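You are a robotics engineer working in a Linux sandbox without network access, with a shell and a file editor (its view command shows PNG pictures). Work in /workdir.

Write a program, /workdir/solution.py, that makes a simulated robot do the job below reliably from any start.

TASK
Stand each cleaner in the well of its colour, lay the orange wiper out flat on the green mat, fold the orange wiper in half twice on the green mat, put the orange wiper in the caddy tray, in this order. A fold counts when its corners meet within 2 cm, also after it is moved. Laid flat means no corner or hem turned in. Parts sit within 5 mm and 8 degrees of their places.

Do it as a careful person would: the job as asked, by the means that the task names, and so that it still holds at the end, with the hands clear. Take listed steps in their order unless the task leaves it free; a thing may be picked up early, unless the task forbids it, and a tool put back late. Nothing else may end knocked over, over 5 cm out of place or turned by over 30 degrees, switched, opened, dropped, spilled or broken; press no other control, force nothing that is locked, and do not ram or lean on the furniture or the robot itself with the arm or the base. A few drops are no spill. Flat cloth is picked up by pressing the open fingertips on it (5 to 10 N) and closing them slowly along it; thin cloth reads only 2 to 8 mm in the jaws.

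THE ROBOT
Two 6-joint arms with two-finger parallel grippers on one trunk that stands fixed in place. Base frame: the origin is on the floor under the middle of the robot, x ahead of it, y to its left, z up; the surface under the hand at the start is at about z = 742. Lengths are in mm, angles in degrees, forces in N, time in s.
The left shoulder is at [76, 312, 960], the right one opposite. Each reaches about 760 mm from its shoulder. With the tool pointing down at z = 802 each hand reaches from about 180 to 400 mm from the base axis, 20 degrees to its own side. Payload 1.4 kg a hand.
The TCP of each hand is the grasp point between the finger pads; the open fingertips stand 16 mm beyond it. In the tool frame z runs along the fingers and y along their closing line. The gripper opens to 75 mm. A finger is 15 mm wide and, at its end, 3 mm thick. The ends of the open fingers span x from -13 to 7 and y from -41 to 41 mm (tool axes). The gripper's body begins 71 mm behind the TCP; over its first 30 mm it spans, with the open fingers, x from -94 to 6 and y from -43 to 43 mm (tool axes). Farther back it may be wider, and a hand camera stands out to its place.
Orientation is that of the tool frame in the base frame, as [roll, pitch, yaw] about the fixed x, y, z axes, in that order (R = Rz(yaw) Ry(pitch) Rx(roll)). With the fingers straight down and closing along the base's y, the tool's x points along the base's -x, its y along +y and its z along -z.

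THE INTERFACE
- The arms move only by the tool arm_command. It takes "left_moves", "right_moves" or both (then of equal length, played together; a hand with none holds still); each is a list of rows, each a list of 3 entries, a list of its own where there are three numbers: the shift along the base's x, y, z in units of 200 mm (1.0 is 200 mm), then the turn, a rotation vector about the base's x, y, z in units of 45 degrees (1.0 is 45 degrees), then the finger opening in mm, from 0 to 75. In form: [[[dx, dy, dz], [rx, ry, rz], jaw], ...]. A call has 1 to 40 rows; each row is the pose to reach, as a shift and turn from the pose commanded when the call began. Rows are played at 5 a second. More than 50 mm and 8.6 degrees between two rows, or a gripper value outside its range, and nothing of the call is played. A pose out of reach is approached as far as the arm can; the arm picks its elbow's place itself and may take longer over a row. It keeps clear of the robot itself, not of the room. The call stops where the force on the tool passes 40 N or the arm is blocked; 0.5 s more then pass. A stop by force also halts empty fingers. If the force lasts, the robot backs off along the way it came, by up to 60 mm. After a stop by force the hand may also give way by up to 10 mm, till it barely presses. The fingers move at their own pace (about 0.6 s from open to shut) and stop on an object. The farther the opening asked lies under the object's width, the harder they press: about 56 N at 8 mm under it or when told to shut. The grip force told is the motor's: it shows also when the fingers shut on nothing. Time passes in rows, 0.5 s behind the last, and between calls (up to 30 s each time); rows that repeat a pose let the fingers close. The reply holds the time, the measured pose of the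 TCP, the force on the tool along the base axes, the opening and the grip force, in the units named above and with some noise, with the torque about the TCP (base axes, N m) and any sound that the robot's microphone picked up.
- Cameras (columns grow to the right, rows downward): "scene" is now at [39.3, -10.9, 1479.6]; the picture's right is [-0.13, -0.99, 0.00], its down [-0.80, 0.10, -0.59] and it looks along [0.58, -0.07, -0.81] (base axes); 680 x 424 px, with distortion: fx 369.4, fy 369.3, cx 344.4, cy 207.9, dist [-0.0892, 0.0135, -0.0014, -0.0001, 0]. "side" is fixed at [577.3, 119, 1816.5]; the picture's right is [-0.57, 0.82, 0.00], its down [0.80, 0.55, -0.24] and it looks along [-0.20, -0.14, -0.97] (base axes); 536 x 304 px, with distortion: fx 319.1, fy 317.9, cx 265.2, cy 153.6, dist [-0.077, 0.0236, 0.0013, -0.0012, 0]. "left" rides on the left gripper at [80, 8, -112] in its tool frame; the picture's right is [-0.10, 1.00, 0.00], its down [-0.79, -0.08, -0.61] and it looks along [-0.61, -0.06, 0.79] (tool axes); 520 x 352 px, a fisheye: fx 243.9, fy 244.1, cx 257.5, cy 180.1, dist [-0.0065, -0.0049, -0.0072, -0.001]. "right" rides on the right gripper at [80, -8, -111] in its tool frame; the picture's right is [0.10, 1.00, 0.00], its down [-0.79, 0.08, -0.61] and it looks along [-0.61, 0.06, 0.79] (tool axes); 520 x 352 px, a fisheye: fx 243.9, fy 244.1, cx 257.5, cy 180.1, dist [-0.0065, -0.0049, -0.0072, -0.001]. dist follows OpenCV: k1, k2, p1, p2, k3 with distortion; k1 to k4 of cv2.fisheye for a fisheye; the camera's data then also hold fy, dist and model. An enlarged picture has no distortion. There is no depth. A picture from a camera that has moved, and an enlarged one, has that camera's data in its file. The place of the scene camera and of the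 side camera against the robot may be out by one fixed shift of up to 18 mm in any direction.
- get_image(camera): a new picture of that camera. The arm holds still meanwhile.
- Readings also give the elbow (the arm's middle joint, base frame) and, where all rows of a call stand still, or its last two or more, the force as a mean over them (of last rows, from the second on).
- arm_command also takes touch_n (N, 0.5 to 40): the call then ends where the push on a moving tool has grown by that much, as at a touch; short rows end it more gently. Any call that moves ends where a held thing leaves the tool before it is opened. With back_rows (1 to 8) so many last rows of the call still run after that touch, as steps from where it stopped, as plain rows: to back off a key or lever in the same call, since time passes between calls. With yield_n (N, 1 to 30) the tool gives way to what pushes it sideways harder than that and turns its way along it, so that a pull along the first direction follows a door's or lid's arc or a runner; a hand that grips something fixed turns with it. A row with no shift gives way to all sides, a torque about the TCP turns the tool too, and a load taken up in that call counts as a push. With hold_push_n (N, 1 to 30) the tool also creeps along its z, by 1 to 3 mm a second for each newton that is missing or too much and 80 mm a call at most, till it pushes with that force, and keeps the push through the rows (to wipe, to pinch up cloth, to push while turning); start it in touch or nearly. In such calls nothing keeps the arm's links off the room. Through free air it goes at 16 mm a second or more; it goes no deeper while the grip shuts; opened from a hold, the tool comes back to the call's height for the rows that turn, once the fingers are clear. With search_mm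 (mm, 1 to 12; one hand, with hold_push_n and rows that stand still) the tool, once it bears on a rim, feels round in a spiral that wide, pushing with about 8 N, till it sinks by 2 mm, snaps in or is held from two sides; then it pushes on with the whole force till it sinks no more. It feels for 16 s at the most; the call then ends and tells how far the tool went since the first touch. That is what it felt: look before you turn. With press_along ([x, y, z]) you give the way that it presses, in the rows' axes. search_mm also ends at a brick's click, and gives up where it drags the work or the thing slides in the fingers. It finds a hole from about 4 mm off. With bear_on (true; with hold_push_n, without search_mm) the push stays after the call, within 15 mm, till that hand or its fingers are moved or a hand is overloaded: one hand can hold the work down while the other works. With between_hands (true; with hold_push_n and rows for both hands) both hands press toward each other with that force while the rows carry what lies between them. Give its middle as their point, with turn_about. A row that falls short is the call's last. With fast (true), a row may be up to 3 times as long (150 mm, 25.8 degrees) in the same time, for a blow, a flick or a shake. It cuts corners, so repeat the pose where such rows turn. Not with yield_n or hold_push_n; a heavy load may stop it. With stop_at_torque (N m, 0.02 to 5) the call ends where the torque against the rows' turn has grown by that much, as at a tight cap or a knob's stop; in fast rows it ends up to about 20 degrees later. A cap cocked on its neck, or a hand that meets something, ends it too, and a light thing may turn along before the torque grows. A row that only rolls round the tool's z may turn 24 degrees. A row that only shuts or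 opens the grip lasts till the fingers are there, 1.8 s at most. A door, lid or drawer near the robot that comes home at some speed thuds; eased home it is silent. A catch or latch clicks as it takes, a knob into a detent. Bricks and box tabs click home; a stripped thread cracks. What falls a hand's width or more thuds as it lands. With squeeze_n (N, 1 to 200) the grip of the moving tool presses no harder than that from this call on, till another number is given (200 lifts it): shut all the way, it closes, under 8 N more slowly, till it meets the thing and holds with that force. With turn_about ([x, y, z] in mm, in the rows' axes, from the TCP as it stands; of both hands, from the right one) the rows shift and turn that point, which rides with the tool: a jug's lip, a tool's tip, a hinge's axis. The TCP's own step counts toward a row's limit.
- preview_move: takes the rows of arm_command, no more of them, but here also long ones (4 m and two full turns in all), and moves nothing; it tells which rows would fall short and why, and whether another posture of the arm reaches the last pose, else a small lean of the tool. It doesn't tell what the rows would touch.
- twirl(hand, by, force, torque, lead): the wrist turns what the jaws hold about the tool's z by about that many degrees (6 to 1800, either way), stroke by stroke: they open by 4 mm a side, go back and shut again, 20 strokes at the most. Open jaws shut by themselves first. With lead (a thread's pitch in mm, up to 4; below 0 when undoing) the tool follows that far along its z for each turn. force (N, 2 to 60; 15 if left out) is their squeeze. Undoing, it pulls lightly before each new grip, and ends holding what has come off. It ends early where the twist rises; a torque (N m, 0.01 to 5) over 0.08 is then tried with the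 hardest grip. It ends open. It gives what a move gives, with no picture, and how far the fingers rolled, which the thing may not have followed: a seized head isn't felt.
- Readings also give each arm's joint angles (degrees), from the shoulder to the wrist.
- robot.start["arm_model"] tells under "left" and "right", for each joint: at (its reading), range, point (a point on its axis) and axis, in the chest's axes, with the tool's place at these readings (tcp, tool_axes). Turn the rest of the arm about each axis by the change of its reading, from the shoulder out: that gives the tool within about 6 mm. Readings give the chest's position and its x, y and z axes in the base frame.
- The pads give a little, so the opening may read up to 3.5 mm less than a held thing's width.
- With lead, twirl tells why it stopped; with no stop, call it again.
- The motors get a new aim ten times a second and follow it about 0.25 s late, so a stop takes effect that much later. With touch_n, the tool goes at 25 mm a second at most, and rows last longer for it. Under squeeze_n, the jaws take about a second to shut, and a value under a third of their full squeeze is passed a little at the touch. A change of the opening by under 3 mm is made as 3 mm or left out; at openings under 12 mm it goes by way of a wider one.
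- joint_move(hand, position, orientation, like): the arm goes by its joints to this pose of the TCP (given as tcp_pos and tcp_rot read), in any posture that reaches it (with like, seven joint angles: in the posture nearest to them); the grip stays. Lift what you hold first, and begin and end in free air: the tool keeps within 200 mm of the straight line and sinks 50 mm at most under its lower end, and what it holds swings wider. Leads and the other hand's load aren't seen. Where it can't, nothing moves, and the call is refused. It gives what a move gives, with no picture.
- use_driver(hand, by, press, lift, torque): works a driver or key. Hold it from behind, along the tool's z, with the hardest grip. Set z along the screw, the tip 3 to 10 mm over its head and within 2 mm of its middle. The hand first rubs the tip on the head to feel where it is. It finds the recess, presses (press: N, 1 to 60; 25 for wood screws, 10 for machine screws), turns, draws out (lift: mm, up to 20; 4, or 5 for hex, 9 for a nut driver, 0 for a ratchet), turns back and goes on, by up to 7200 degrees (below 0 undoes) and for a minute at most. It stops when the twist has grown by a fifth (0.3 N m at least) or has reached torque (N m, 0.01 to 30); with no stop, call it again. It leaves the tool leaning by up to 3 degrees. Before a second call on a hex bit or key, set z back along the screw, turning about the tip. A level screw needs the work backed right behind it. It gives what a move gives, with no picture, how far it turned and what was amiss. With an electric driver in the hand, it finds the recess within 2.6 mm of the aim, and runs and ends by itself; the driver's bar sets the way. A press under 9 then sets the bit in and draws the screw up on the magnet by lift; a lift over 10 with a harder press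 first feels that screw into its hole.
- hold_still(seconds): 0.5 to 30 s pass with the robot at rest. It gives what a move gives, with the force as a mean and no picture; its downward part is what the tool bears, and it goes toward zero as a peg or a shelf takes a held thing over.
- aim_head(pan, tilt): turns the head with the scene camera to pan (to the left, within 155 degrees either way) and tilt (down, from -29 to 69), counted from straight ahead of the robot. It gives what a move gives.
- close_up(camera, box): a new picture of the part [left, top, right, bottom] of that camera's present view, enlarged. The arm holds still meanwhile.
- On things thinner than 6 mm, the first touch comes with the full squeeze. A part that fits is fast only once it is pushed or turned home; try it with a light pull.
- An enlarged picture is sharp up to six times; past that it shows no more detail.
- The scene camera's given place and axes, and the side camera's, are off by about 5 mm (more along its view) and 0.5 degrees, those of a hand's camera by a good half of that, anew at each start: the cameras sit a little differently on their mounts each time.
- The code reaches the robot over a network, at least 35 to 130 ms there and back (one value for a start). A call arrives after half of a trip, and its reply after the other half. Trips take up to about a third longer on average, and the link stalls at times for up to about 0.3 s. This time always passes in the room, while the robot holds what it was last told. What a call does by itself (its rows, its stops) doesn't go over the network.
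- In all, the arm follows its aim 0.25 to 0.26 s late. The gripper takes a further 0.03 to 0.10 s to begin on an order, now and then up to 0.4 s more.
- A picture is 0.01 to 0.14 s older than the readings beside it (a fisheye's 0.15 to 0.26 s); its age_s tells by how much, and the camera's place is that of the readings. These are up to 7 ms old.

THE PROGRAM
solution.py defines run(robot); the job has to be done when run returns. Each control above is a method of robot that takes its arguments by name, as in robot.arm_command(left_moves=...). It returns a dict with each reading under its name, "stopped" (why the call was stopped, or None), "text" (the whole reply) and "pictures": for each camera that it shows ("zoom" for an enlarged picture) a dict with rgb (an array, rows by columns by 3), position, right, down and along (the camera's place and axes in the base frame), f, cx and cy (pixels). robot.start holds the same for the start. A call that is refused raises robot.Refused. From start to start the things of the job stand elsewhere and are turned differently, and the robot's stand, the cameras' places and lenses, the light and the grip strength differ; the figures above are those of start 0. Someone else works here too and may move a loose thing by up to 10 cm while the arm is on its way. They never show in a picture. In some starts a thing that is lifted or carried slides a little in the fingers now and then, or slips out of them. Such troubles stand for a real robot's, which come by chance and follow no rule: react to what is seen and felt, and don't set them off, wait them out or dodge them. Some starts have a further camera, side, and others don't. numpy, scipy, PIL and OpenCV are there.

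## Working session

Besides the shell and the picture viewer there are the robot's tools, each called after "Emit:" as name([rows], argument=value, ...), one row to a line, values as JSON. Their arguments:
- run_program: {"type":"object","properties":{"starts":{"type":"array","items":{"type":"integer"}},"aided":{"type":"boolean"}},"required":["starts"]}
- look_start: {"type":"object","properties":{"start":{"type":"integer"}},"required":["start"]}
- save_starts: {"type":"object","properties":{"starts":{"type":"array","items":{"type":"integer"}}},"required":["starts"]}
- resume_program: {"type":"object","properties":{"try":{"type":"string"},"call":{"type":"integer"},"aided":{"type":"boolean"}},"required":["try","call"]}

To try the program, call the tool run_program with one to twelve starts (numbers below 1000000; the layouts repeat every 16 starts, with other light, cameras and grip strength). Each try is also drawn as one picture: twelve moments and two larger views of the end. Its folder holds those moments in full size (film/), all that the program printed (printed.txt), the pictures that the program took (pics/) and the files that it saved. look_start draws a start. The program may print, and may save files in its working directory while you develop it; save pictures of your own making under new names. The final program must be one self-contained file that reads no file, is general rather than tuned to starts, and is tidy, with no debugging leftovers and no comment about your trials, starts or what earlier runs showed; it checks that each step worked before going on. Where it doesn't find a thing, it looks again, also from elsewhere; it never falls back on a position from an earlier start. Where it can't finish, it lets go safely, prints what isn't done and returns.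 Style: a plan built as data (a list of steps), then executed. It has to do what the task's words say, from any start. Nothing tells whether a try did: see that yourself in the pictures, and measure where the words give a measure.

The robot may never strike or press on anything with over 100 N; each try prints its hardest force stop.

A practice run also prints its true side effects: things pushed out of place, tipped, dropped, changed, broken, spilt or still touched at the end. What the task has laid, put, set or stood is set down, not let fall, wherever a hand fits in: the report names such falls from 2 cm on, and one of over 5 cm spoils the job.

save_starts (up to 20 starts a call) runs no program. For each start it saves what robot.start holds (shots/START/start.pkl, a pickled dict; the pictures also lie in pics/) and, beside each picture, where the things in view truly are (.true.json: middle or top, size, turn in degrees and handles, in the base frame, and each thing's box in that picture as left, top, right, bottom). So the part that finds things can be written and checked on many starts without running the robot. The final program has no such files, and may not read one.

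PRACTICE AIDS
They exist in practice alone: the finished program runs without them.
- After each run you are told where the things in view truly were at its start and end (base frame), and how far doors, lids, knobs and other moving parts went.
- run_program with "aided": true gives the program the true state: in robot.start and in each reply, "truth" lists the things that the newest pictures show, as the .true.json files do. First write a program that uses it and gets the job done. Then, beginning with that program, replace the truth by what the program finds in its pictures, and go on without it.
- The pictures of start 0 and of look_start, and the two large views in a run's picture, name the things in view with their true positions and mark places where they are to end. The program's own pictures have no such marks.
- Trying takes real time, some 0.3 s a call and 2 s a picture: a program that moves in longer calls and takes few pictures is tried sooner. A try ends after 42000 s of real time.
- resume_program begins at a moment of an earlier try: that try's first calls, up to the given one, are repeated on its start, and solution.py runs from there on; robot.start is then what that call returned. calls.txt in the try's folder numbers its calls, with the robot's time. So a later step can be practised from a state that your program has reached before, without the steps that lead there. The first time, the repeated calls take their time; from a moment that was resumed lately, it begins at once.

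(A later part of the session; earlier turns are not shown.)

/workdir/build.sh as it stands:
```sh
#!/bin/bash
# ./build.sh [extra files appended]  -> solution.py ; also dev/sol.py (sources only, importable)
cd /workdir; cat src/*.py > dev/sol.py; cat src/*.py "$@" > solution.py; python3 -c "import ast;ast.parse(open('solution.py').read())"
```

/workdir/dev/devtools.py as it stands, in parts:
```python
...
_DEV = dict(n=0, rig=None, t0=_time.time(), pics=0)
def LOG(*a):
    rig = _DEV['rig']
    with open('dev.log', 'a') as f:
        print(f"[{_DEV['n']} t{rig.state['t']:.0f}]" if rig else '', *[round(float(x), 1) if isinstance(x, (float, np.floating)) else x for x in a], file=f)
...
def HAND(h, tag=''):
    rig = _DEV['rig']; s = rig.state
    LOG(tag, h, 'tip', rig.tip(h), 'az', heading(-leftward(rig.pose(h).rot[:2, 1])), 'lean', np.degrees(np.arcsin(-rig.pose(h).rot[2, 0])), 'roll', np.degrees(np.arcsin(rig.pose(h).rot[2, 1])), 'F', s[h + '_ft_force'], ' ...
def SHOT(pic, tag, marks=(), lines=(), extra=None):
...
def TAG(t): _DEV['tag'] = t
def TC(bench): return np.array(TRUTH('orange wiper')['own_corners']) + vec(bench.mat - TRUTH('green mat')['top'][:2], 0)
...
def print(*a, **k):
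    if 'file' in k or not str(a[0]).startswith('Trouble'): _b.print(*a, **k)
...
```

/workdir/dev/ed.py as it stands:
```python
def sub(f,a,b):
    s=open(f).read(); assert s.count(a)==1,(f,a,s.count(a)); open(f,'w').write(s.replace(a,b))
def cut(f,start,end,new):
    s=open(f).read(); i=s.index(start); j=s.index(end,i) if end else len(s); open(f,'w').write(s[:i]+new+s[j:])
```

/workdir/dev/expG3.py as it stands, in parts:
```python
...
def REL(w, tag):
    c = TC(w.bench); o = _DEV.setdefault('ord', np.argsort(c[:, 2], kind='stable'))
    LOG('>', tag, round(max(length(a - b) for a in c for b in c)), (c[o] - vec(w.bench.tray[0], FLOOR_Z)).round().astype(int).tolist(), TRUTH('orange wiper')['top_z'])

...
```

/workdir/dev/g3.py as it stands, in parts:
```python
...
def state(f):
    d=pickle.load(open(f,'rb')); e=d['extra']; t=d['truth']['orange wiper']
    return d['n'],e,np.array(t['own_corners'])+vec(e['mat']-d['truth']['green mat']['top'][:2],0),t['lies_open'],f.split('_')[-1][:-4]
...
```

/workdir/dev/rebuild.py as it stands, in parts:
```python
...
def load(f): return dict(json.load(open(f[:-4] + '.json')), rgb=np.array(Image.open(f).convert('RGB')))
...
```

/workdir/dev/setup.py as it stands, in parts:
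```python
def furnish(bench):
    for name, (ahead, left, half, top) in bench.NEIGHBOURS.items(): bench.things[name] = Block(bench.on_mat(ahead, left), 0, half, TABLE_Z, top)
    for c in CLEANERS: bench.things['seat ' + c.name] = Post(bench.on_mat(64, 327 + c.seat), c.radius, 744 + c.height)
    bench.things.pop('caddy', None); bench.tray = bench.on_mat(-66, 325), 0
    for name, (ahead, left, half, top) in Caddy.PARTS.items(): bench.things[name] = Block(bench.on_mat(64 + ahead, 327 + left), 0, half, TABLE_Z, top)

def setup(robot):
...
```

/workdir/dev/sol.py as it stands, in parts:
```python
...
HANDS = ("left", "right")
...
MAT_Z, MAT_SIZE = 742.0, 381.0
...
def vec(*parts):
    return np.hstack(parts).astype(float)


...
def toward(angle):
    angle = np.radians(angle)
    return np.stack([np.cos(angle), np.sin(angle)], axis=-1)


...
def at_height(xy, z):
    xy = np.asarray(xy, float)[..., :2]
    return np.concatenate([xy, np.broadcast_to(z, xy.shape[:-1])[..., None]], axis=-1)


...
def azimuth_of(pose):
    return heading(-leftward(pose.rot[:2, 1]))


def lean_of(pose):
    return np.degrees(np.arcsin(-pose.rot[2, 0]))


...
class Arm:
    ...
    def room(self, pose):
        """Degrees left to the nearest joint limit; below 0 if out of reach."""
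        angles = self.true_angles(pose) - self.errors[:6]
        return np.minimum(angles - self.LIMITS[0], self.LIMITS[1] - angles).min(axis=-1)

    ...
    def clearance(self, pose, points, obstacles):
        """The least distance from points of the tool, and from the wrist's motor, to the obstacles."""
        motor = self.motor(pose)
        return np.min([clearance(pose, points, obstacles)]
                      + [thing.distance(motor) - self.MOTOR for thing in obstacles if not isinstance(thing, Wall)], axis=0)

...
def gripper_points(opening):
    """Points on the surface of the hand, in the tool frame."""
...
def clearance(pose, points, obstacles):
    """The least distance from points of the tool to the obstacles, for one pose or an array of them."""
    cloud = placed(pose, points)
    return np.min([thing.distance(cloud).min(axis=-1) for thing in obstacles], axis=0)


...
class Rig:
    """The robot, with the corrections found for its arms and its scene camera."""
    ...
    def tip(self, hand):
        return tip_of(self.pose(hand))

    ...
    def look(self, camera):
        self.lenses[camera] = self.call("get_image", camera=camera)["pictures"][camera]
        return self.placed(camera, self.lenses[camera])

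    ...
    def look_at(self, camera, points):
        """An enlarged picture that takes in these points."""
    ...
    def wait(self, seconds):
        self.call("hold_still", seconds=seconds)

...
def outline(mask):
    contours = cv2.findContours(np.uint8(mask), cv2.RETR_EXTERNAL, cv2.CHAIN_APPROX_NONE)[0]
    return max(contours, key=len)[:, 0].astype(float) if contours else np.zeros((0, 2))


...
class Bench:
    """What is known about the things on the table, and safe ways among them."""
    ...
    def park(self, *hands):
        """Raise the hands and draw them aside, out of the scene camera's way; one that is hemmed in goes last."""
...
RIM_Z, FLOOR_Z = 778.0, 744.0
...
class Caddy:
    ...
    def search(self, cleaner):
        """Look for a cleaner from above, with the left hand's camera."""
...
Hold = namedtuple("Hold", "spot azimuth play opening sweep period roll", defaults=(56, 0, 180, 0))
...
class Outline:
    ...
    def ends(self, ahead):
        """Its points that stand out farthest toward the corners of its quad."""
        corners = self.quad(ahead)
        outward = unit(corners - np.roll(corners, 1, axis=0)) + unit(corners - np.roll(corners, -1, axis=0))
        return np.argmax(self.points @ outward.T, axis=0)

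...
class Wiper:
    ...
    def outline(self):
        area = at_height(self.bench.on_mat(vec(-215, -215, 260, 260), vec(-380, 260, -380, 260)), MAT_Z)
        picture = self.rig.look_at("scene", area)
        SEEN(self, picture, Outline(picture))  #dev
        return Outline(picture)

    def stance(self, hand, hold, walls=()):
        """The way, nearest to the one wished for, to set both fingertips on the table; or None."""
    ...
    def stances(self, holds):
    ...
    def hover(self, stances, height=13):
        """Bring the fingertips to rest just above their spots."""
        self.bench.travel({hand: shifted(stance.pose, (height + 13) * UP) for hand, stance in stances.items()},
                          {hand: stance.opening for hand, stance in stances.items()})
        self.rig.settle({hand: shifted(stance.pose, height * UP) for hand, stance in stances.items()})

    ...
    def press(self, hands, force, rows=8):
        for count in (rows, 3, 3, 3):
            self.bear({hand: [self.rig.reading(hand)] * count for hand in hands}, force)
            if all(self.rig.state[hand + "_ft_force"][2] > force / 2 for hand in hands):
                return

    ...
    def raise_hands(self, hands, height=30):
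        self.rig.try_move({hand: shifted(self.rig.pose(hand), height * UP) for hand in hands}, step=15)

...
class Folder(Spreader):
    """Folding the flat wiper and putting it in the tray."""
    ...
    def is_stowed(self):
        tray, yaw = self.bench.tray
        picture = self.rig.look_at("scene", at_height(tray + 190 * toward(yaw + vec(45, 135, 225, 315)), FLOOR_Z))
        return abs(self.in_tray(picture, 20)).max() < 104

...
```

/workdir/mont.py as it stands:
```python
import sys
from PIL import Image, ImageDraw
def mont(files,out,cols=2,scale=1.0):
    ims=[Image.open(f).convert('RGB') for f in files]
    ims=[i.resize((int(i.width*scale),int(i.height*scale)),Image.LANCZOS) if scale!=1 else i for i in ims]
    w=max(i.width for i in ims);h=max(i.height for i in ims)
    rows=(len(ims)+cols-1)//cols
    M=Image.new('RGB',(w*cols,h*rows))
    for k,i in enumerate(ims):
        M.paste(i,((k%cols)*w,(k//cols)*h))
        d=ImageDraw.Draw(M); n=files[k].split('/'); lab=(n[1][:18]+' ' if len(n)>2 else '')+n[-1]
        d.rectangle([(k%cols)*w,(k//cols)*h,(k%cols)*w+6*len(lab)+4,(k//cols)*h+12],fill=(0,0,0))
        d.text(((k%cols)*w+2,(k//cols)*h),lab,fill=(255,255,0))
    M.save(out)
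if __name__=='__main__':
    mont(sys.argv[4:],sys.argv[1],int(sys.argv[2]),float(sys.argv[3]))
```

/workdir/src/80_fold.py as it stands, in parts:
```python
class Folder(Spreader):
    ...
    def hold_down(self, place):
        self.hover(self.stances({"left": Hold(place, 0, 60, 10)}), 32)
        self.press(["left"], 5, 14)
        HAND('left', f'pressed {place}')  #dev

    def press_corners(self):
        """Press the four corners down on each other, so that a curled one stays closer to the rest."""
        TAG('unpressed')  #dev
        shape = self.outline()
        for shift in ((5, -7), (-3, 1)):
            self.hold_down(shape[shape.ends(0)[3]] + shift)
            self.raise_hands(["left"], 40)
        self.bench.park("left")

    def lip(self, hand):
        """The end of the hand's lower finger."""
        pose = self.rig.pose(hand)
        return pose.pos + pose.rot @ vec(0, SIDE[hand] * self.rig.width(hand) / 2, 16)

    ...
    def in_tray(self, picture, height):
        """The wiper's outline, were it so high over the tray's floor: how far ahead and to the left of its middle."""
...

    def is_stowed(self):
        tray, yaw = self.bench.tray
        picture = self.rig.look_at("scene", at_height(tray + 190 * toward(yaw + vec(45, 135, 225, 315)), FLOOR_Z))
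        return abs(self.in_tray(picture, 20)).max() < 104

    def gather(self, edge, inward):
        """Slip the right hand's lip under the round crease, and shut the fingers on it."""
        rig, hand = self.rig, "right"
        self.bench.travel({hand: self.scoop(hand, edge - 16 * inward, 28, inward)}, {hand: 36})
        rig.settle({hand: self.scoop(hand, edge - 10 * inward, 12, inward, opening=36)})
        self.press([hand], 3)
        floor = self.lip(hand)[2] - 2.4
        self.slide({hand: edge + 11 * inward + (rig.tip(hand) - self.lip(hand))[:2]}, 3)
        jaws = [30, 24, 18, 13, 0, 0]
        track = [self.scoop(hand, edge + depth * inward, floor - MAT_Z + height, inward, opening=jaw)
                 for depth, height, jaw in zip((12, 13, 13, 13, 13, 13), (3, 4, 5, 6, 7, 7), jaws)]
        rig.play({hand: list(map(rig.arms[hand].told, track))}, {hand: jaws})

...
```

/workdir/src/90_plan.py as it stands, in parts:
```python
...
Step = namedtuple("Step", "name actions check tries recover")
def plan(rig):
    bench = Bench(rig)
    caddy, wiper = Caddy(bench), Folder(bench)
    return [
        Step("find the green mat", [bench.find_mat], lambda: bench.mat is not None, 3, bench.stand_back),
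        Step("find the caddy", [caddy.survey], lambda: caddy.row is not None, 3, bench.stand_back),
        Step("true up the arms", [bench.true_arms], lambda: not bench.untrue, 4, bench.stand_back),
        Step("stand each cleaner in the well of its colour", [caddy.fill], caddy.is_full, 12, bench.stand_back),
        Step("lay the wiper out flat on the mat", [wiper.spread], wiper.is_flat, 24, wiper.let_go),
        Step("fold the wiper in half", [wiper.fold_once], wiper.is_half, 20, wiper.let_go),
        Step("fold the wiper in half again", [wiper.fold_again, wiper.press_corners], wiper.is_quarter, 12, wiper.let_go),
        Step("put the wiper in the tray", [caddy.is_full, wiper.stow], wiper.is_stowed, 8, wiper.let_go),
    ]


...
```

Emit:
resume_program(try="132_start249", call=408, aided=true)

```text
start 249: the program ran to its end; ended at 735 s after 15 calls; force stops 0; side effects: none; picture: runs/134_start249/film.png
truly, at the start (base frame, mm): contact cleaner can middle [624.0, 85.0, 802.0], turned 12.0 degrees; alcohol bottle middle [555.0, 56.0, 790.0], turned 8.0 degrees; swab tube middle [574.0, 169.0, 785.0], turned -34.0 degrees; grease pen middle [667.0, 160.0, 795.0], turned -120.0 degrees; orange wiper middle [423.0, -177.0, 762.0], its own corners [[484.0, -103.0, 751.0], [480.0, -197.0, 743.0], [365.0, -209.0, 743.0], [421.0, -99.0, 752.0]], 22% lying open; green mat top [410.0, -195.0, 742.0], turned 90.0 degrees; caddy tray top [344.0, 130.0, 744.0], turned 90.0 degrees; blue lead middle [344.0, 433.0, 743.0]; brown lead middle [344.0, 535.0, 743.0]; black lead middle [344.0, 331.0, 743.0]; blue plug middle [472.0, 457.0, 746.0], turned -90.0 degrees; blue plug middle [472.0, 409.0, 746.0], turned -90.0 degrees; brown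 plug middle [472.0, 511.0, 746.0], turned -90.0 degrees; black plug middle [472.0, 355.0, 746.0], turned -90.0 degrees; brown plug middle [472.0, 559.0, 746.0], turned -90.0 degrees; black plug middle [472.0, 307.0, 746.0], turned -90.0 degrees
truly, at the end (base frame, mm): contact cleaner can middle [474.0, 197.0, 807.0], turned -38.0 degrees; alcohol bottle middle [474.0, 144.0, 795.0], turned -101.0 degrees; swab tube middle [473.0, 96.0, 790.0], turned -94.0 degrees; grease pen middle [473.0, 56.0, 800.0], turned -39.0 degrees; orange wiper middle [355.0, 127.0, 749.0], its own corners [[440.0, 77.0, 745.0], [437.0, 75.0, 746.0], [436.0, 77.0, 751.0], [437.0, 84.0, 768.0]], 25% lying open; green mat top [410.0, -195.0, 742.0], turned 90.0 degrees; caddy tray top [344.0, 130.0, 744.0], turned 90.0 degrees; brown lead middle [344.0, 535.0, 743.0]; blue lead middle [344.0, 433.0, 743.0]; brown plug middle [472.0, 511.0, 746.0], turned -90.0 degrees; blue plug middle [472.0, 457.0, 746.0], turned -90.0 degrees; black lead middle [344.0, 331.0, 743.0]; brown plug middle [472.0, 559.0, 746.0], turned -90.0 degrees; blue plug middle [472.0, 409.0, 746.0], turned -90.0 degrees; black plug middle [472.0, 355.0, 746.0], turned -90.0 degrees; blue work t-shirt middle [424.0, -716.0, 786.0], its own corners (two of the hem, then the upper outer ends) [[522.0, -759.0, 742.0], [490.0, -740.0, 741.0], [520.0, -676.0, 770.0], [520.0, -691.0, 744.0]], the middle of its top edge [365.0, -695.0, 819.0], 12% lying open
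```

```bash
cd /workdir; d=$(ls -dt runs/*_start249* | head -1); echo $d; grep -E "\] >|TROUBLE|CRASH|Error" $d/dev.log
```

```text
runs/134_start249
[0 t722] > {'legs': [(18, 5, 28, 0), (43, 3, 14, 0), (50, 15, 14, -10)]}
[1 t722] > begin 25 [[88, -135, -1], [82, -136, 0], [82, -130, 5], [82, -142, 22]] 822.0
[1 t722] >    seen near -85.7 far 83.7 farR 83.7 right -164.3 tip [-10.2 -33.9  52.6] az 168.0
[3 t724] > leg18 26 [[95, -89, 1], [90, -91, 2], [89, -88, 5], [91, -84, 26]] 799.0
[3 t724] >    seen near -80.7 far 97.7 farR 97.7 right -122.9 tip [-4.2 16.5 28.1] az 168.0
[5 t725] > leg43 26 [[97, -68, 1], [92, -70, 2], [92, -67, 6], [93, -64, 26]] 798.0
[5 t725] >    seen near -70.1 far 100.4 farR 100.4 right -99.3 tip [-3.5 41.6 16.6] az 167.8
[7 t726] > leg50 26 [[96, -53, 1], [91, -55, 2], [91, -52, 6], [91, -49, 26]] 799.0
[7 t726] >    seen near -76.4 far 89.9 farR 89.9 right -88.5 tip [-11.8  52.   15.4] az 167.9
[12 t735] > True
[12 t735] > tray 24 [[97, -53, 1], [94, -55, 2], [93, -53, 7], [94, -46, 24]] 768.0
```

```bash
cd /workdir && fs=$(ls runs/132_start249/pics/*.png | sort -V | tail -14); echo $fs | sed 's/runs.132_start249.pics.//g'; python mont.py v/m.png 4 0.7 $fs runs/134_start249/my/001*.jpg; cat runs/132_start249/printed.txt
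```

```text
381_zoom.png 382_zoom.png 383_zoom.png 394_left.png 395_right.png 403_zoom.png 404_zoom.png 407_zoom.png 413_zoom.png 429_zoom.png 430_zoom.png 431_zoom.png 459_right.png 466_zoom.png
```

View /workdir/v/m.png

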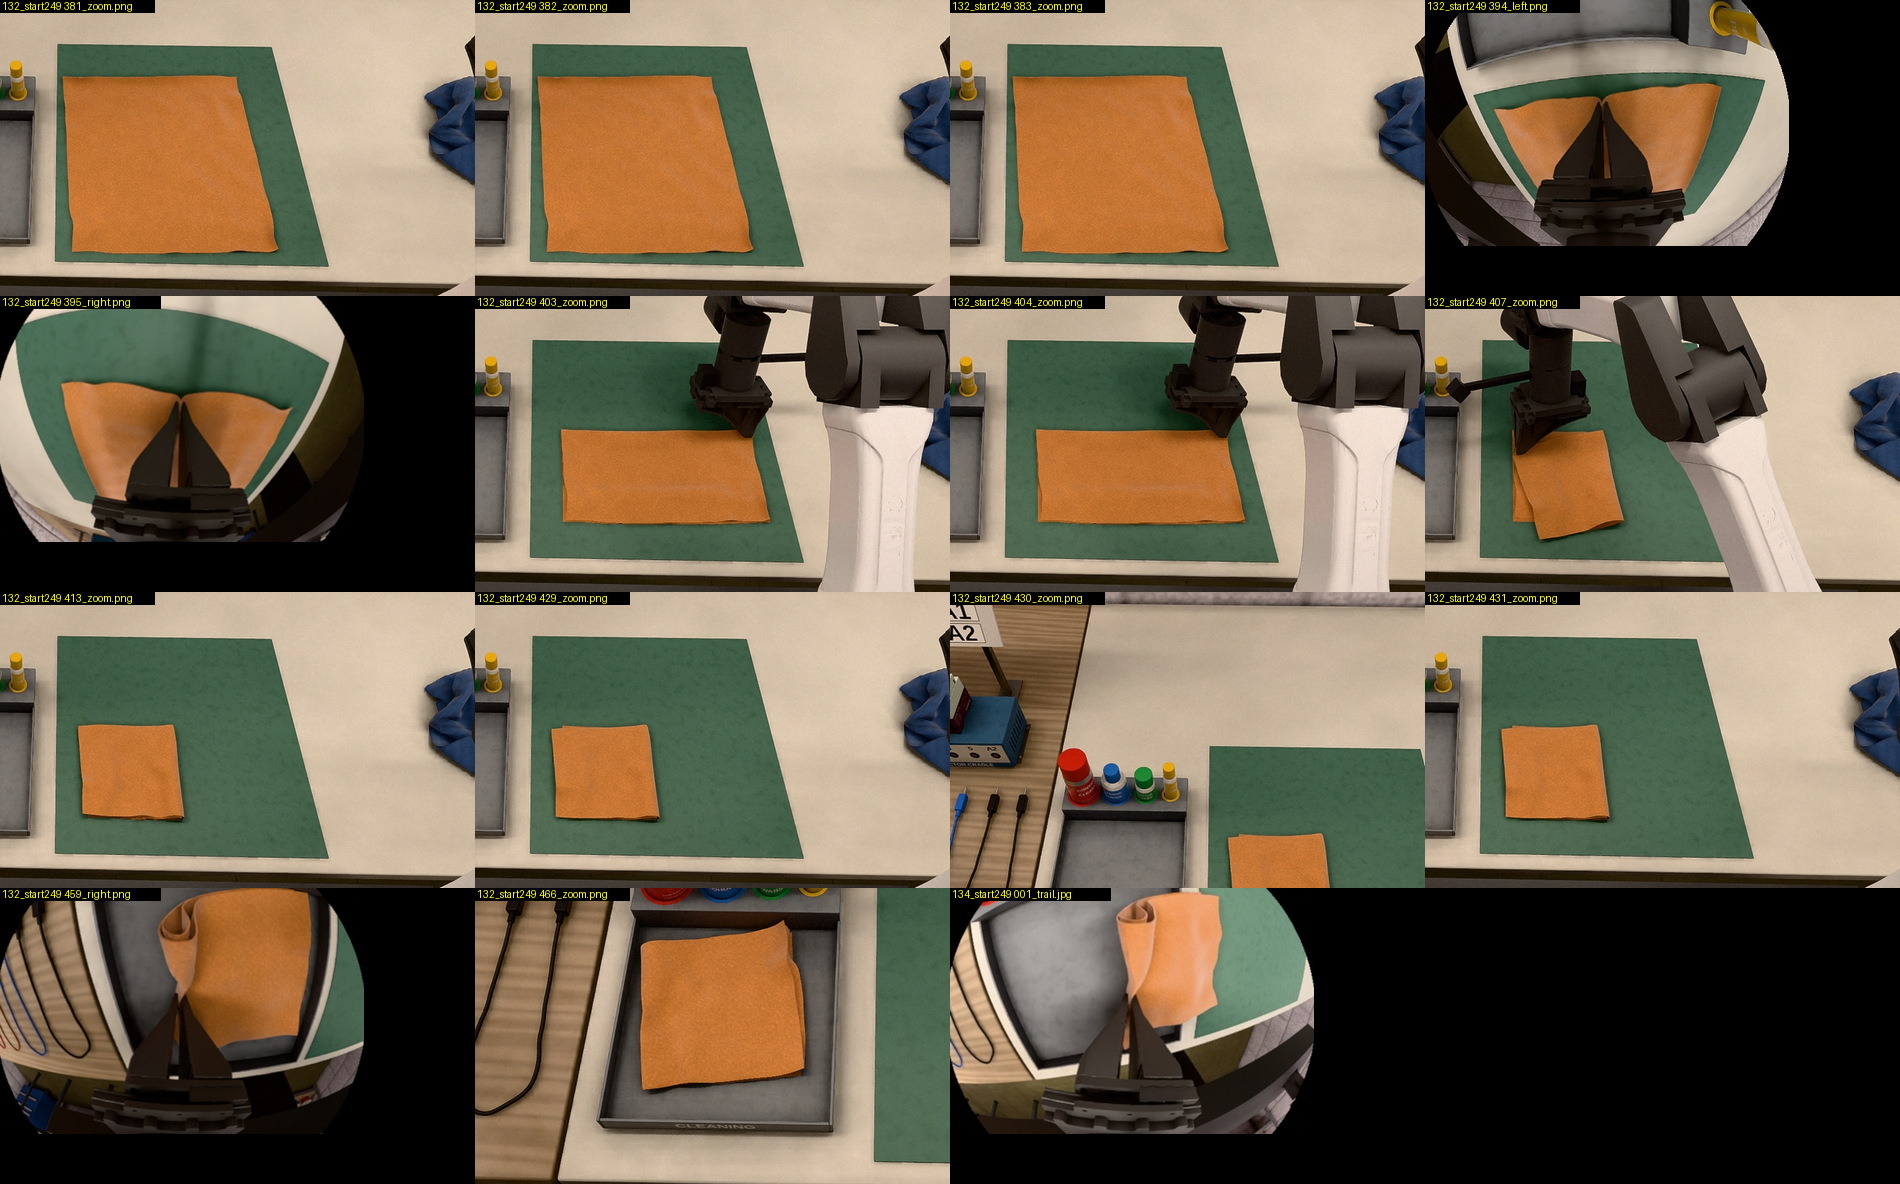

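```bash
cd /workdir && grep -v '#dev$' src/70_spread.py
```

```text
class Spreader(Wiper):
    """Opening the crumpled wiper and laying it out flat."""

    HEM = (0, 2.5, 1.5)  # a held hem bends over the fingertips, but buckles if the hand leans or swivels
    INSET = 22  # a hem is held this far from its corners

    def __init__(self, bench):
        super().__init__(bench)
        self.last_held = []  # where the hands have left it
        self.shares = [0.0]  # how open it lay before each move since the last drag
        self.rounds = iter(range(64))  # for all tries together
        self.mishaps, self.top_only = 0, False
        self.laid, self.stroked = False, 0
        self.wear = 0  # how often it has been pinched when nearly flat; each pinch leaves a crease

    def target(self):
        """The place on the mat for the flat wiper, where both hands can work on it."""
        y = self.bench.mat[1]
        return vec(np.interp(y, (-245, -150), (384, 392)), np.clip(-110, y - 25, y + 33))

    def drag(self, shape):
        """Lift the wiper by one end and draw it across the mat, so that a corner trails behind."""
        rig, (_, y) = self.rig, self.bench.mat
        free = (np.min([length(shape.points - place) for place in self.last_held], axis=0) if self.last_held
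                else length(shape.points - shape.middle) - 0.5 * np.maximum(shape.points[:, 0] - shape.middle[0], 0))
        k = np.argmax(free + 0.3 * np.clip(shape.bend, 0, 90) - 2 * np.maximum(215 - shape.points[:, 0], 0)
                      - 2 * np.maximum(shape.points[:, 1] - y - 170, 0))
        hold = Hold(shape[k] + (45 if shape.turning(5)[k] > 50 else 22) * shape.inward(k), heading(shape.inward(k)) - 90, 60)
        if not self.pinch(self.stances({"right": hold})):
            self.last_held = [hold.spot]
            raise Trouble("the fingers have missed the wiper")
        way = 1 if len(self.last_held) == 1 and self.last_held[0][1] < y - 200 else -1
        lane = y - 75 + (np.clip(-130 - y, 0, 80) if way < 0 else 0)
        path = [at_height(rig.tip("right"), 950)] + [vec(345, lane + way * along, MAT_Z + height) for along, height in
                                                     ((-245, 420), (-135, 365), (232, 40), (245, 18))]
        legs = [{"right": Pose(tip, tool(azimuth_of(rig.pose("right")), 0))} for tip in path]
        self.lead(legs[:2], 36)
        self.lead(legs[2:], 36)
        self.last_held = [rig.tip("right")[:2]]
        self.let_go(["right"])

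    def hold_at(self, shape, k, end, way):
        """How to take, at point k, the stretch of the outline that runs from there one way to another point."""
        square, play, bend = heading(shape[end] - shape[k]) + 90 * way, 10 if shape.share > 0.62 else 25, shape.bend[k]
        along = min(self.INSET, max(32, length(shape[end] - shape[k]) / 2 - 65))
        k += way * (int(along / 2) if bend > 40 else 12 if bend < -10 else 0)
        inward = square + np.clip(wrap(heading(shape[k + 16 * way] - shape[k]) + 90 * way - square), -play, play)
        if self.top_only and bend < 115:
            return Hold(shape[k] + 34 * toward(inward), inward - 90, 25, 52, sweep=1)
        spot = shape[k] + 14 * toward(inward)
        nearest = max(240, self.bench.mat[0] - MAT_SIZE / 2 + 32)  # the outer finger must not catch at the mat's edge
        return Hold(spot + [np.clip(nearest - spot[0], 0, 16), 0], inward - 90, play, 52, sweep=1, roll=3)

    def hems(self, shape):
        """Stretches of the outline that may be one hem, as worth, first point, last point and way; the best first."""
        def freedom(k):
            return min([240] + [length(shape[k] - place) for place in self.last_held])

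        def plain(k, end, way):
            return np.take(shape.plain, k + way * np.arange(way * (end - k) % len(shape.plain) + 1), mode="wrap").mean()

        found = []
        for (k, flaw), way in itertools.product(shape.corners(), (1, -1)):
            end, worth = shape.straight_from(k, way)
            skew = abs(wrap(heading(shape[end] - shape[k]) - 90, 180))
            found.append((0.25 * worth + 0.12 * freedom(k) + 0.08 * freedom(end) + 0.25 * min(freedom(k) + freedom(end) - 200, 0)
                          + 70 * plain(k, end, way) + 20 * plain(k - 20, k + 20, 1) - flaw - 0.15 * skew, k, end, way))
        if shape.share > 0.62:
            ends = shape.ends(0)
            sides = shape[np.roll(ends, -1)] - shape[ends]
            for k, end, side, opposite in zip(ends, np.roll(ends, -1), sides, np.roll(sides, 2, axis=0)):
                found.append((length(side - opposite) / 2 - 0.2 * abs(wrap(heading(side) + 90))
                              + 0.5 * min(max(freedom(k), freedom(end)), 180), k, end, 1))
        return sorted(found, reverse=True)

    def pair(self, shape):
        """Stances at both ends of a hem that the hands can get at squarely, or None."""
        best = 45, None
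        for worth, k, end, way in self.hems(shape):
            holds = dict(zip(HANDS, sorted([self.hold_at(shape, k, end, way), self.hold_at(shape, end, k, -way)],
                                           key=lambda hold: -hold.spot @ toward(115))))
            left, span = holds["left"], holds["right"].spot - holds["left"].spot
            way = 1 if toward(left.azimuth) @ span > 0 else -1
            holds["left"] = left._replace(azimuth=left.azimuth + 90 - 90 * way, sweep=way, period=360)
            if worth > best[0] and length(span) > 95:
                with contextlib.suppress(Trouble):
                    stances = self.stances(holds)
                    worth -= sum(0.6 * max(abs(wrap(azimuth_of(stances[hand].pose) - hold.azimuth, hold.period)) - hold.play, 0)
                                 for hand, hold in holds.items())
                    if worth > best[0]:
                        best = worth, stances
        return best[1]

    def stretch(self):
        """Draw the hands apart till the cloth between them is taut; tell how far apart they are then."""
        rig = self.rig
        for rows in (8, 20, 20):
            before = rig.tip("right")
            rig.stand({"right": [0] * rows}, hold_push_n=3, press_along=unit(at_height(before - rig.tip("left"), 0)).tolist())
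            gap = length(rig.tip("right") - rig.tip("left"))
            if not self.holds():
                raise Trouble("the wiper has slipped out of the fingers")
            if length(rig.tip("right") - before) < 2.2 * rows or gap > 380:
                break
        return gap

    def lay(self, stances):
        """Take the wiper up with both hands, let it hang open and draw it onto the mat, away from the robot."""
        rig, target = self.rig, self.target()
        if not self.pinch(stances):
            raise Trouble("the fingers have missed the wiper")
        span = rig.tip("left") - rig.tip("right")
        azimuths = {hand: azimuth_of(rig.pose(hand)) + wrap(90 - heading(span)) for hand in HANDS}
        leans = {hand: lean_of(rig.pose(hand)) for hand in HANDS}
        square = {"left": -88, "right": 88 if azimuths["right"] > -10 else -88}

        def leg(x, height, tilt=0, over=0.7):
            """A hand that gripped askew has to be askew the other way when the wiper has turned over."""
            y = target[1] + max(132 - self.INSET - gap / 2, 0)
            skews = {hand: over * np.clip(wrap(azimuths[hand] - 90, 180), -30, 30) for hand in HANDS}
            return {hand: Pose(vec(x, y + SIDE[hand] * gap / 2, MAT_Z + height),
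                               turn([0, tilt, 0]) @ tool(square[hand] - skews[hand], leans[hand]))
                    for hand in HANDS}

        def drop():
            return np.hypot(258, max(304 - 2 * self.INSET - gap, 0))

        gap = length(span) - 3
        self.lead([{hand: Pose(at_height(rig.tip(hand), MAT_Z + 120), rig.pose(hand).rot) for hand in HANDS},
                   leg(330, drop() + 40, over=0)], 36, self.HEM)
        if gap < WIPER_SIZE - 16 - 2 * self.INSET:
            gap = self.stretch() - 5
        end = target[0] + (108 if gap < 280 else 60)
        self.lead([leg(205, drop() + 15, over=0)], 25, self.HEM)
        rig.wait(0.8)
        self.lead([leg(250, drop() - 15, over=0), leg(end - 14, 45, 10), leg(end, 14, 5)], 26, self.HEM)
        self.last_held = [rig.tip(hand)[:2] for hand in HANDS]
        self.leave_hem(lambda ahead, *more: leg(end + ahead, *more))
        uncurled = self.uncurl()
        self.bench.park(*HANDS)
        self.laid, self.stroked = uncurled or self.wear > 6, 0

    def leave_hem(self, leg):
        """Let the pinched hem spring up and push it open; the right hand takes it anew as it stands."""
        self.rig.stand(dict.fromkeys(HANDS, [12, 24]))
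        self.lead([leg(18, 11)], 10)
        self.rig.stand({"right": [16, 8, 0, 0]})
        self.lead([{**leg(46, height, -8), "right": leg(18, 11)["right"]} for height in (6, 50)], 10)

    def uncurl(self):
        """The pinch has creased the hem, so that it would curl up. Bend it the other way, and smooth it outward."""
        rig = self.rig
        spot, rot = rig.tip("right")[:2], rig.pose("right").rot

        def leg(back, height, tilt):
            slant = 18 * (back > 0)
            return {"right": Pose(at_height(spot - back * toward(-slant), MAT_Z + height),
                                  turn(-slant * back / 50 * UP) @ turn([0, tilt, 0]) @ rot)}

        held = self.holds(["right"])
        if held:
            self.lead([leg(16, 28, 0), leg(46, 48, 10), leg(76, 42, 22), leg(100, 8, 32)], 20, self.HEM)
            self.lead([leg(84, 32, 20), leg(60, 44, 10), leg(30, 38, 8), leg(-4, 16, 8)], 20, self.HEM)
        rig.stand({"right": [12, 24]})
        self.lead([leg(-28, 8, -8), leg(-28, 50, -8)], 10)
        return held

    def strokes(self, shape):
        """A hand, its stance and its run-up for each blunt corner of a nearly flat wiper.

        A corner that is turned in lies on top at the far hem, where it can be stroked open, but below at the near one.
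        The far right corner is left alone: it would stay bent, and it is the one that ends uppermost."""
        corners, found = shape.quad(0), []
        near, far = (((10, 18), (7, 60)), ((0, 0), (9, 60)), ((0, 0), (0, 0)))[min(self.stroked, 2)]
        for corner, (least, most), hands in zip(corners, (near, (0, 0), far, near), (HANDS[::-1], HANDS[::-1], HANDS, HANDS)):
            gaps, diagonal = length(shape.points - corner), unit(corners.mean(axis=0) - corner)
            inward = unit(shape.points[gaps < gaps.min() + 2].mean(axis=0) - corner + max(25 - gaps.min(), 0) * diagonal)
            hold = Hold(corner + 31 * inward, heading(inward) - 90, 12, 74, sweep=1, roll=-1.5)
            if self.laid and least < gaps.min() < most and shape.share > 0.86:
                found += [(hand, stance, vec(max(2 * gaps.min() - 40, 0) * inward, 0))
                          for hand in hands if (stance := self.stance(hand, hold))][:1]
        return found

    def stroke(self, hand, stance, run_up):
        """Hold the wiper down with one finger, and smooth a corner outward with the other."""
        rig = self.rig
        self.hover({hand: Stance(shifted(stance.pose, 0.86 * stance.shift + run_up), 10, 0)}, 16)
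        self.press([hand], 5)
        shares = np.minimum(np.arange(1, 11) / 8, 1)
        self.bear({hand: [shifted(rig.reading(hand), -0.86 * share * stance.shift) for share in shares]}, 5,
                  {hand: 10 + shares * (stance.opening - 10)})
        rig.try_move({hand: [shifted(rig.pose(hand), shift) for shift in (6 * UP, 6 * UP - run_up, 45 * UP - run_up)]}, 10)
        self.bench.park(hand)

    def is_flat(self, shape=None):
        shape = shape or self.outline()
        corners = shape.quad(0)
        hems = np.roll(corners, -1, axis=0) - corners
        cuts = length(shape.nearest(corners) - corners)
        return (self.laid and shape.share > max(0.958 - 0.003 * self.wear, 0.935)
                and all(cuts < np.minimum(vec(9, 7, 7.5, 9.5) + self.wear * vec(0.25, 0.6, 0.25, 1), 16))
                and abs(heading(hems[0] - hems[2])) < 15 and abs(shape.points - self.bench.mat).max() < MAT_SIZE / 2 + 25
                and not self.strokes(shape))

    def open_up(self, shape):
        """Make one move that brings the wiper nearer to lying flat."""
        strokes = self.strokes(shape)
        self.stroked += 1
        if strokes:
            for stroke in strokes:
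                self.stroke(*stroke)
            return
        # A finger that comes from outside takes all layers. Where the wiper lies double, or where that got no
        # farther, both fingers come down on the top layer.
        stuck = not self.top_only and shape.share < min(self.shares[-1] + 0.05, 0.82)
        self.top_only = len(self.last_held) == 2 and (stuck or 0.42 < shape.share < 0.56)
        patience = 3 if shape.share < 0.42 else 20
        stalled = len(self.shares) > patience and shape.share < self.shares[-patience] + 0.05
        stances = self.last_held and not stalled and self.mishaps < (5 if shape.share > 0.7 else 2) and self.pair(shape)
        self.mishaps, self.laid = self.mishaps + 1, False
        if stances:
            self.lay(stances)
        else:
            self.drag(shape)
            self.shares = []
        self.shares.append(shape.share)
        self.wear += shape.share > 0.87
        self.mishaps = 0

    def spread(self):
        for _ in self.rounds:
            shape = self.outline()
            if self.is_flat(shape):
                return
            self.open_up(shape)
```

```bash
cd /workdir/dev && cat > lift.py <<'E'
import re,sys,glob,numpy as np
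for r in sys.argv[1:]:
  for d in sorted(glob.glob(f'../runs/{r}_start*')):
    try: L=open(d+'/dev.log').read().split('\n')
    except: continue
    out=[]
    idx=[i for i,l in enumerate(L) if 'FLAT' in l]
    if not idx: continue
    fl=[l for l in L[:idx[-1]] if '== ' in l and ' C [[' in l]
    c=np.array(eval(re.search(r' C (\[\[.*?\]\])',fl[-1]).group(1))); m=c.mean(0)
    fr=c[np.argmax((c[:,0]-m[0])-(c[:,1]-m[1]))]; out.append(f'flat {fr[2]-743:3d}')
    for k in ('== unpressed','== quarter','taken C','tow C','trail C','== tray'):
        ls=[l for l in L if k in l and ' C [[' in l]
        if not ls: out.append('   -   '); continue
        c=np.array(eval(re.search(r' C (\[\[.*?\]\])',ls[-1]).group(1)))
        out.append(f"{np.ptp(c[:,2]):3d}/{max(np.linalg.norm(a-b) for a in c for b in c):3.0f}")
    print(d.split('/')[2].replace('_start','/'),int(d.split('start')[1])%16,*out,sep=' | ')
E
python lift.py 129 130 131
```

```text
131/232 | 8 | flat   2 |  10/ 15 |   5/ 12 |   9/ 12 |   9/ 14 |  12/ 16 |  12/ 16
131/233 | 9 | flat   4 |  12/ 14 |  10/ 12 |   9/  9 |   9/ 10 |  10/ 11 |  10/ 11
131/234 | 10 | flat   5 |  16/ 16 |  10/ 11 |   8/  8 |   6/ 13 |   8/ 12 |   8/ 13
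131/235 | 11 | flat   9 |   6/  7 |   5/  7 |   9/ 13 |   6/  9 |   7/ 11 |   7/  9
131/236 | 12 | flat   0 |   8/ 13 |   4/ 11 |   7/ 10 |   2/ 10 |   6/ 11 |   7/  9
131/237 | 13 | flat  13 |   4/ 22 |   5/ 21 |   4/ 17 |   2/ 15 |   5/ 15 |   5/ 15
131/238 | 14 | flat  13 |   7/ 16 |   6/ 16 |   8/ 16 |   5/ 19 |   7/ 19 |   7/ 18
131/239 | 15 | flat   3 |  11/ 12 |   9/ 10 |  10/ 11 |   9/ 11 |  11/ 12 |  11/ 13
131/240 | 0 | flat   7 |  17/ 25 |   7/ 18 |  13/ 15 |   8/ 12 |  14/ 15 |  14/ 15
131/241 | 1 | flat   0 |    -    |    -    |    -    |    -    |    -    |    -   
131/242 | 2 | flat   0 |  11/ 15 |   9/ 14 |  11/ 15 |  12/ 14 |  13/ 13 |  13/ 13
131/243 | 3 | flat   7 |  18/ 19 |  13/ 15 |  13/ 14 |  12/ 14 |  18/ 19 |  17/ 18
```

```bash
cd /workdir && grep -n "PARTS = " -A3 src/50_cleaners.py; grep -n "^def gripper_points" -A22 src/10_geometry.py; cat > dev/t5.py <<'E'
import pickle
exec(open('/workdir/dev/sol.py').read()); exec(open('/workdir/dev/setup.py').read())
class R:
    start = pickle.load(open('/workdir/shots/249/start.pkl','rb'))
for mat in ((410,-145),(360,-245),(410,-245),(360,-195),(360,-145),(360,-95),(410,-195),(360,-45),(410,-95)):
    rig=Rig(R()); b=Bench(rig); b.mat=vec(mat); furnish(b); w=Folder(b); out=[]
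    for hand in HANDS:
      for off in ((55,-55),(68,-68),(72,-72)):
        s=w.stance(hand,Hold(b.tray[0]+off,0,60,10))
        out.append('     None     ' if not s else f"az{azimuth_of(s.pose):4.0f} l{lean_of(s.pose):3.0f} c{rig.arms[hand].clearance(s.pose,gripper_points(10),[t for k,t in b.things.items() if 'seat' in k]):3.0f}")
    print(mat,*out,sep=' | ')
E
python dev/t5.py
```

```text
197:    PARTS = {"wells": (0, -2, (32, 100), RIM_Z), "front rim": (-229, -2, (3, 100), 768),
198-             "left rim": (-131, 96, (100, 3), 768), "right rim": (-131, -100, (100, 3), 768)}
199-
200-    def __init__(self, bench):
227:def gripper_points(opening):
228-    """Points on the surface of the hand, in the tool frame."""
229-    points = []
230-    for z, back, thick in ((15, -8, 3), (5, -13, 4), (-5, -21, 7), (-16, -30, 10), (-28, -41, 15),
231-                           (-39, -55, 22), (-48, -72, 29), (-55, -95, 31), (-70, -95, 31)):
232-        for x in np.linspace(back, 7, 2 + int(-back / 14)):
233-            points += [(x, side * (opening / 2 + out), z)
234-                       for side in (-1, 1) for out in np.linspace(0, thick, 2 + thick // 16)]
235-    points += itertools.product(np.linspace(-94, 6, 8), np.linspace(-46, 46, 7), (-64, -88))
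236-    for z in (-105, -125, -145, -170, -200, -240):
237-        points += [(*(vec(-44, 0) + 32 * toward(angle)), z) for angle in range(0, 360, 30)]
238-    points += itertools.product(range(0, 70, 16), (-9, 9), [-126])
239-    points += itertools.product((75, 106), (-22, 0, 22), (-108, -141))
240-    return np.array(points, float)
241-
242-
243-class Post(namedtuple("Post", "centre radius top")):
244-    """An upright cylinder that stands on the table."""
245-
246-    def distance(self, points):
247-        flat = np.sqrt((points[..., 0] - self.centre[0]) ** 2 + (points[..., 1] - self.centre[1]) ** 2)
248-        return outside(flat - self.radius, points[..., 2] - self.top)
249-
(410, -145) | az  -5 l 30 c 19 | az -10 l 35 c 14 |      None      | az 160 l-15 c 35 | az 160 l-10 c 23 | az 155 l-20 c 33
(360, -245) | az -40 l 35 c 21 | az -15 l 35 c 14 |      None      | az 160 l-10 c 28 | az 135 l -5 c 15 | az 130 l-10 c 13
(410, -245) | az  -5 l 30 c 19 | az -10 l 35 c 14 |      None      | az 155 l-10 c 27 | az 135 l -5 c 15 | az 130 l-10 c 13
(360, -195) | az -40 l 35 c 21 | az -15 l 35 c 14 |      None      | az 165 l-10 c 27 | az 135 l -5 c 15 | az 130 l-10 c 13
(360, -145) | az -40 l 35 c 21 | az -15 l 35 c 14 |      None      | az 165 l-10 c 27 | az 160 l -0 c 13 | az 145 l-15 c 27
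(360, -95) | az -40 l 35 c 21 | az -15 l 35 c 14 |      None      | az 170 l-20 c 42 | az 170 l-15 c 30 |      None     
(410, -195) | az  -5 l 30 c 19 | az -10 l 35 c 14 |      None      | az 160 l-10 c 28 | az 135 l -5 c 15 | az 130 l-10 c 13
(360, -45) | az -40 l 35 c 21 | az -15 l 35 c 14 |      None      | az  75 l 30 c 19 |      None      |      None     
(410, -95) | az  -5 l 30 c 19 | az -10 l 35 c 14 |      None      | az   5 l 35 c 25 |      None      |      None     
```

```bash
cd /workdir && cat >> dev/expG3.py <<'E'
    for spot, force, rows in P.get('press', []):
        if spot[0] < 30:
            c = TC(bench); spot = c[np.argmax(c[:, 2])][:2] - tray + spot
        w.hover(w.stances({"right": Hold(tray + spot, 0, 60, 10)}), 32); w.press(["right"], force, rows)
        LOG('>   at', rig.tip('right') - vec(tray, MAT_Z), rig.state['right_ft_force']); HAND('right', '>'); SHOT(rig.look('right'), 'down'); REL(w, 'down')
        w.raise_hands(["right"], 45); SHOT(rig.look('right'), 'up'); REL(w, 'up')
    if P.get('press'):
        bench.park("right"); rig.wait(10); LOG('>', w.is_stowed()); REL(w, 'tray')
E
echo "legs=[(18,10,28,0),(43,8,14,0),(56,8,14,0)], press=[((58,-42),5,14),((70,-50),5,14),((70,-50),10,20)]" > dev/queue.txt
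./build.sh dev/devtools.py dev/setup.py dev/expG3.py; cat > dev/lg.sh <<'E'
cd /workdir; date; for d in $(ls -dt runs/*_start* | head -${1:-1} | tac); do echo $d; grep -E "\] >|TROUBLE|CRASH|Error|stop:" $d/dev.log; done
E
chmod +x dev/lg.sh
```

```text
(no output)
```

Emit:
resume_program(try="132_start249", call=408, aided=true)

```text
start 249: the program ran to its end; ended at 786 s after 43 calls; force stops 0; side effects: none; picture: runs/135_start249/film.png
truly, at the start (base frame, mm): contact cleaner can middle [624.0, 85.0, 802.0], turned 12.0 degrees; alcohol bottle middle [555.0, 56.0, 790.0], turned 8.0 degrees; swab tube middle [574.0, 169.0, 785.0], turned -34.0 degrees; grease pen middle [667.0, 160.0, 795.0], turned -120.0 degrees; orange wiper middle [423.0, -177.0, 762.0], its own corners [[484.0, -103.0, 751.0], [480.0, -197.0, 743.0], [365.0, -209.0, 743.0], [421.0, -99.0, 752.0]], 22% lying open; green mat top [410.0, -195.0, 742.0], turned 90.0 degrees; caddy tray top [344.0, 130.0, 744.0], turned 90.0 degrees; blue lead middle [344.0, 433.0, 743.0]; brown lead middle [344.0, 535.0, 743.0]; black lead middle [344.0, 331.0, 743.0]; blue plug middle [472.0, 457.0, 746.0], turned -90.0 degrees; blue plug middle [472.0, 409.0, 746.0], turned -90.0 degrees; brown plug middle [472.0, 511.0, 746.0], turned -90.0 degrees; black plug middle [472.0, 355.0, 746.0], turned -90.0 degrees; brown plug middle [472.0, 559.0, 746.0], turned -90.0 degrees; black plug middle [472.0, 307.0, 746.0], turned -90.0 degrees
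truly, at the end (base frame, mm): contact cleaner can middle [474.0, 197.0, 807.0], turned -38.0 degrees; alcohol bottle middle [474.0, 144.0, 795.0], turned -101.0 degrees; swab tube middle [473.0, 96.0, 790.0], turned -94.0 degrees; grease pen middle [473.0, 56.0, 800.0], turned -39.0 degrees; orange wiper middle [358.0, 130.0, 749.0], its own corners [[440.0, 78.0, 745.0], [439.0, 76.0, 746.0], [439.0, 67.0, 745.0], [440.0, 78.0, 757.0]], 26% lying open; green mat top [410.0, -195.0, 742.0], turned 90.0 degrees; caddy tray top [344.0, 130.0, 744.0], turned 90.0 degrees; brown lead middle [344.0, 535.0, 743.0]; blue lead middle [344.0, 433.0, 743.0]; brown plug middle [472.0, 511.0, 746.0], turned -90.0 degrees; blue plug middle [472.0, 457.0, 746.0], turned -90.0 degrees; black lead middle [344.0, 331.0, 743.0]; brown plug middle [472.0, 559.0, 746.0], turned -90.0 degrees; blue plug middle [472.0, 409.0, 746.0], turned -90.0 degrees; black plug middle [472.0, 355.0, 746.0], turned -90.0 degrees; blue work t-shirt middle [424.0, -716.0, 786.0], its own corners (two of the hem, then the upper outer ends) [[522.0, -759.0, 742.0], [490.0, -740.0, 741.0], [520.0, -676.0, 770.0], [520.0, -691.0, 744.0]], the middle of its top edge [365.0, -695.0, 819.0], 12% lying open
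```

```bash
/workdir/dev/lg.sh
```

```text
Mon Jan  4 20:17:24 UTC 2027
runs/135_start249
[0 t722] > {'legs': [(18, 10, 28, 0), (43, 8, 14, 0), (56, 8, 14, 0)], 'press': [((58, -42), 5, 14), ((70, -50), 5, 14), ((70, -50), 10, 20)]}
[1 t722] > begin 25 [[88, -135, -1], [82, -136, 0], [82, -130, 5], [82, -142, 22]] 822.0
[1 t722] >    seen near -86.4 far 84.1 farR 84.1 right -164.6 tip [-10.2 -33.9  52.6] az 168.0
[3 t724] > leg18 26 [[93, -87, 1], [87, -90, 2], [86, -87, 5], [88, -82, 26]] 799.0
[3 t724] >    seen near -79.0 far 94.1 farR 94.1 right -128.1 tip [-10.   16.1  27.9] az 168.0
[5 t725] > leg43 26 [[96, -65, 1], [91, -67, 2], [90, -64, 6], [90, -61, 26]] 798.0
[5 t725] >    seen near -72.2 far 95.0 farR 95.0 right -100.7 tip [-7.1 42.6 15.4] az 167.6
[7 t726] > leg56 26 [[96, -51, 1], [91, -53, 2], [90, -50, 6], [90, -47, 26]] 798.0
[7 t726] >    seen near -73.5 far 95.7 farR 95.7 right -81.7 tip [-7.1 57.4 15.3] az 168.1
[12 t735] > True
[12 t735] > tray 26 [[97, -52, 1], [94, -54, 2], [93, -52, 7], [93, -48, 26]] 770.0
[17 t746] >   at [ 60.3 -41.8  11.2] [-3.6, -2.7, 6.3]
[17 t746] > right tip [401.3  90.2 753.2] az 160.2 lean -10.7 roll 0.1 F [-3.6, -2.7, 6.3] w 9.6 0.2
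[18 t746] > down 15 [[97, -52, 1], [95, -55, 2], [95, -62, 3], [95, -52, 14]] 765.0
[20 t748] > up 16 [[97, -52, 1], [95, -54, 2], [95, -62, 1], [96, -52, 13]] 765.0
[24 t755] >   at [ 70.4 -49.6  11. ] [-3.6, -4.0, 6.3]
[24 t755] > right tip [411.4  82.4 753. ] az 155.2 lean -5.2 roll -0.0 F [-3.6, -4.0, 6.3] w 9.6 0.0
[25 t755] > down 12 [[97, -52, 1], [96, -54, 3], [96, -63, 4], [97, -52, 9]] 765.0
[27 t757] > up 16 [[97, -52, 1], [95, -54, 2], [95, -63, 1], [96, -52, 13]] 765.0
[33 t767] >   at [ 71.  -51.1   9.9] [-2.0, 1.0, 10.8]
[33 t767] > right tip [412.   81.  751.9] az 155.0 lean -5.7 roll -0.2 F [-2.0, 1.0, 10.8] w 9.6 0.1
[34 t767] > down 12 [[97, -52, 1], [96, -54, 3], [96, -63, 5], [97, -52, 9]] 765.0
[36 t769] > up 16 [[97, -52, 1], [96, -54, 2], [96, -63, 1], [97, -52, 13]] 765.0
[40 t786] > True
[40 t786] > tray 16 [[97, -52, 1], [96, -54, 2], [96, -63, 1], [97, -52, 13]] 765.0
```

```bash
cd /workdir && cat > dev/e1.py <<'E'
from ed import *
f='src/80_fold.py'
cut(f,'    def press_corners(self):','    def lip(self, hand):','''    def pat(self, places):
        for place in places:
            self.hold_down(place)
            self.raise_hands(["left"], 40)
        self.bench.park("left")

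    def press_corners(self):
        """Press the four corners down on each other, so that a curled one stays closer to the rest."""
        TAG('unpressed')  #dev
        shape = self.outline()
        self.pat(shape[shape.ends(0)[3]] + [(5, -7), (-3, 1)])

''')
cut(f,'    def is_stowed(self):','    def gather(self','''    def over_tray(self):
        tray, yaw = self.bench.tray
        return self.rig.look_at("scene", at_height(tray + 190 * toward(yaw + vec(45, 135, 225, 315)), FLOOR_Z))

    def is_stowed(self):
        return abs(self.in_tray(self.over_tray(), 20)).max() < 104

''')
s=open(f).read()
open(f,'w').write(s+'''
    def press_in_tray(self):
        """The way over the rim loosens the corners: press them down again, as near to them as the hand has room."""
        (tray, yaw), points, outward = self.bench.tray, self.in_tray(self.over_tray(), 10), vec(1, -1)
        corner = points[np.argmax(points @ outward)]
        spots = [np.clip(corner - inset * outward, -most, most) for inset, most in ((20, 55), (4, 66))]
        self.pat(tray + spots @ toward(yaw + vec(0, 90)))
''')
sub('src/90_plan.py','''        Step("put the wiper in the tray", [caddy.is_full, wiper.stow], wiper.is_stowed, 8, wiper.let_go),
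''','''        Step("put the wiper in the tray", [caddy.is_full, wiper.stow], wiper.is_stowed, 8, wiper.let_go),
        Step("press the wiper's corners together", [wiper.press_in_tray], wiper.is_stowed, 2, bench.stand_back),
''')
E
PYTHONPATH=dev python dev/e1.py; cat dev/ed.py
python - <<'E'
s=open('/workdir/dev/expG3.py').read()
open('/workdir/dev/expG3.py','w').write(s+'''    if P.get('pat'):
        _r = Folder.raise_hands
        def r(self, *a): SHOT(rig.look('left'), 'down'); SHOT(rig.look('scene'), 'downs'); REL(w, 'down'); HAND('left', f"> {rig.tip('left') - vec(tray, MAT_Z)}"); _r(self, *a); rig.look('left'); REL(w, 'up')
        Folder.raise_hands = r; _DEV['bench'] = bench
        w.press_in_tray(); LOG('>', w.is_stowed()); REL(w, 'tray')
''')
E
echo "legs=[(18,8,28,0),(43,6,14,0),(62,6,14,0)], pat=1" > dev/queue.txt
./build.sh dev/devtools.py dev/setup.py dev/expG3.py
```

```text
def sub(f,a,b):
    s=open(f).read(); assert s.count(a)==1,(f,a,s.count(a)); open(f,'w').write(s.replace(a,b))
def cut(f,start,end,new):
    s=open(f).read(); i=s.index(start); j=s.index(end,i) if end else len(s); open(f,'w').write(s[:i]+new+s[j:])
```

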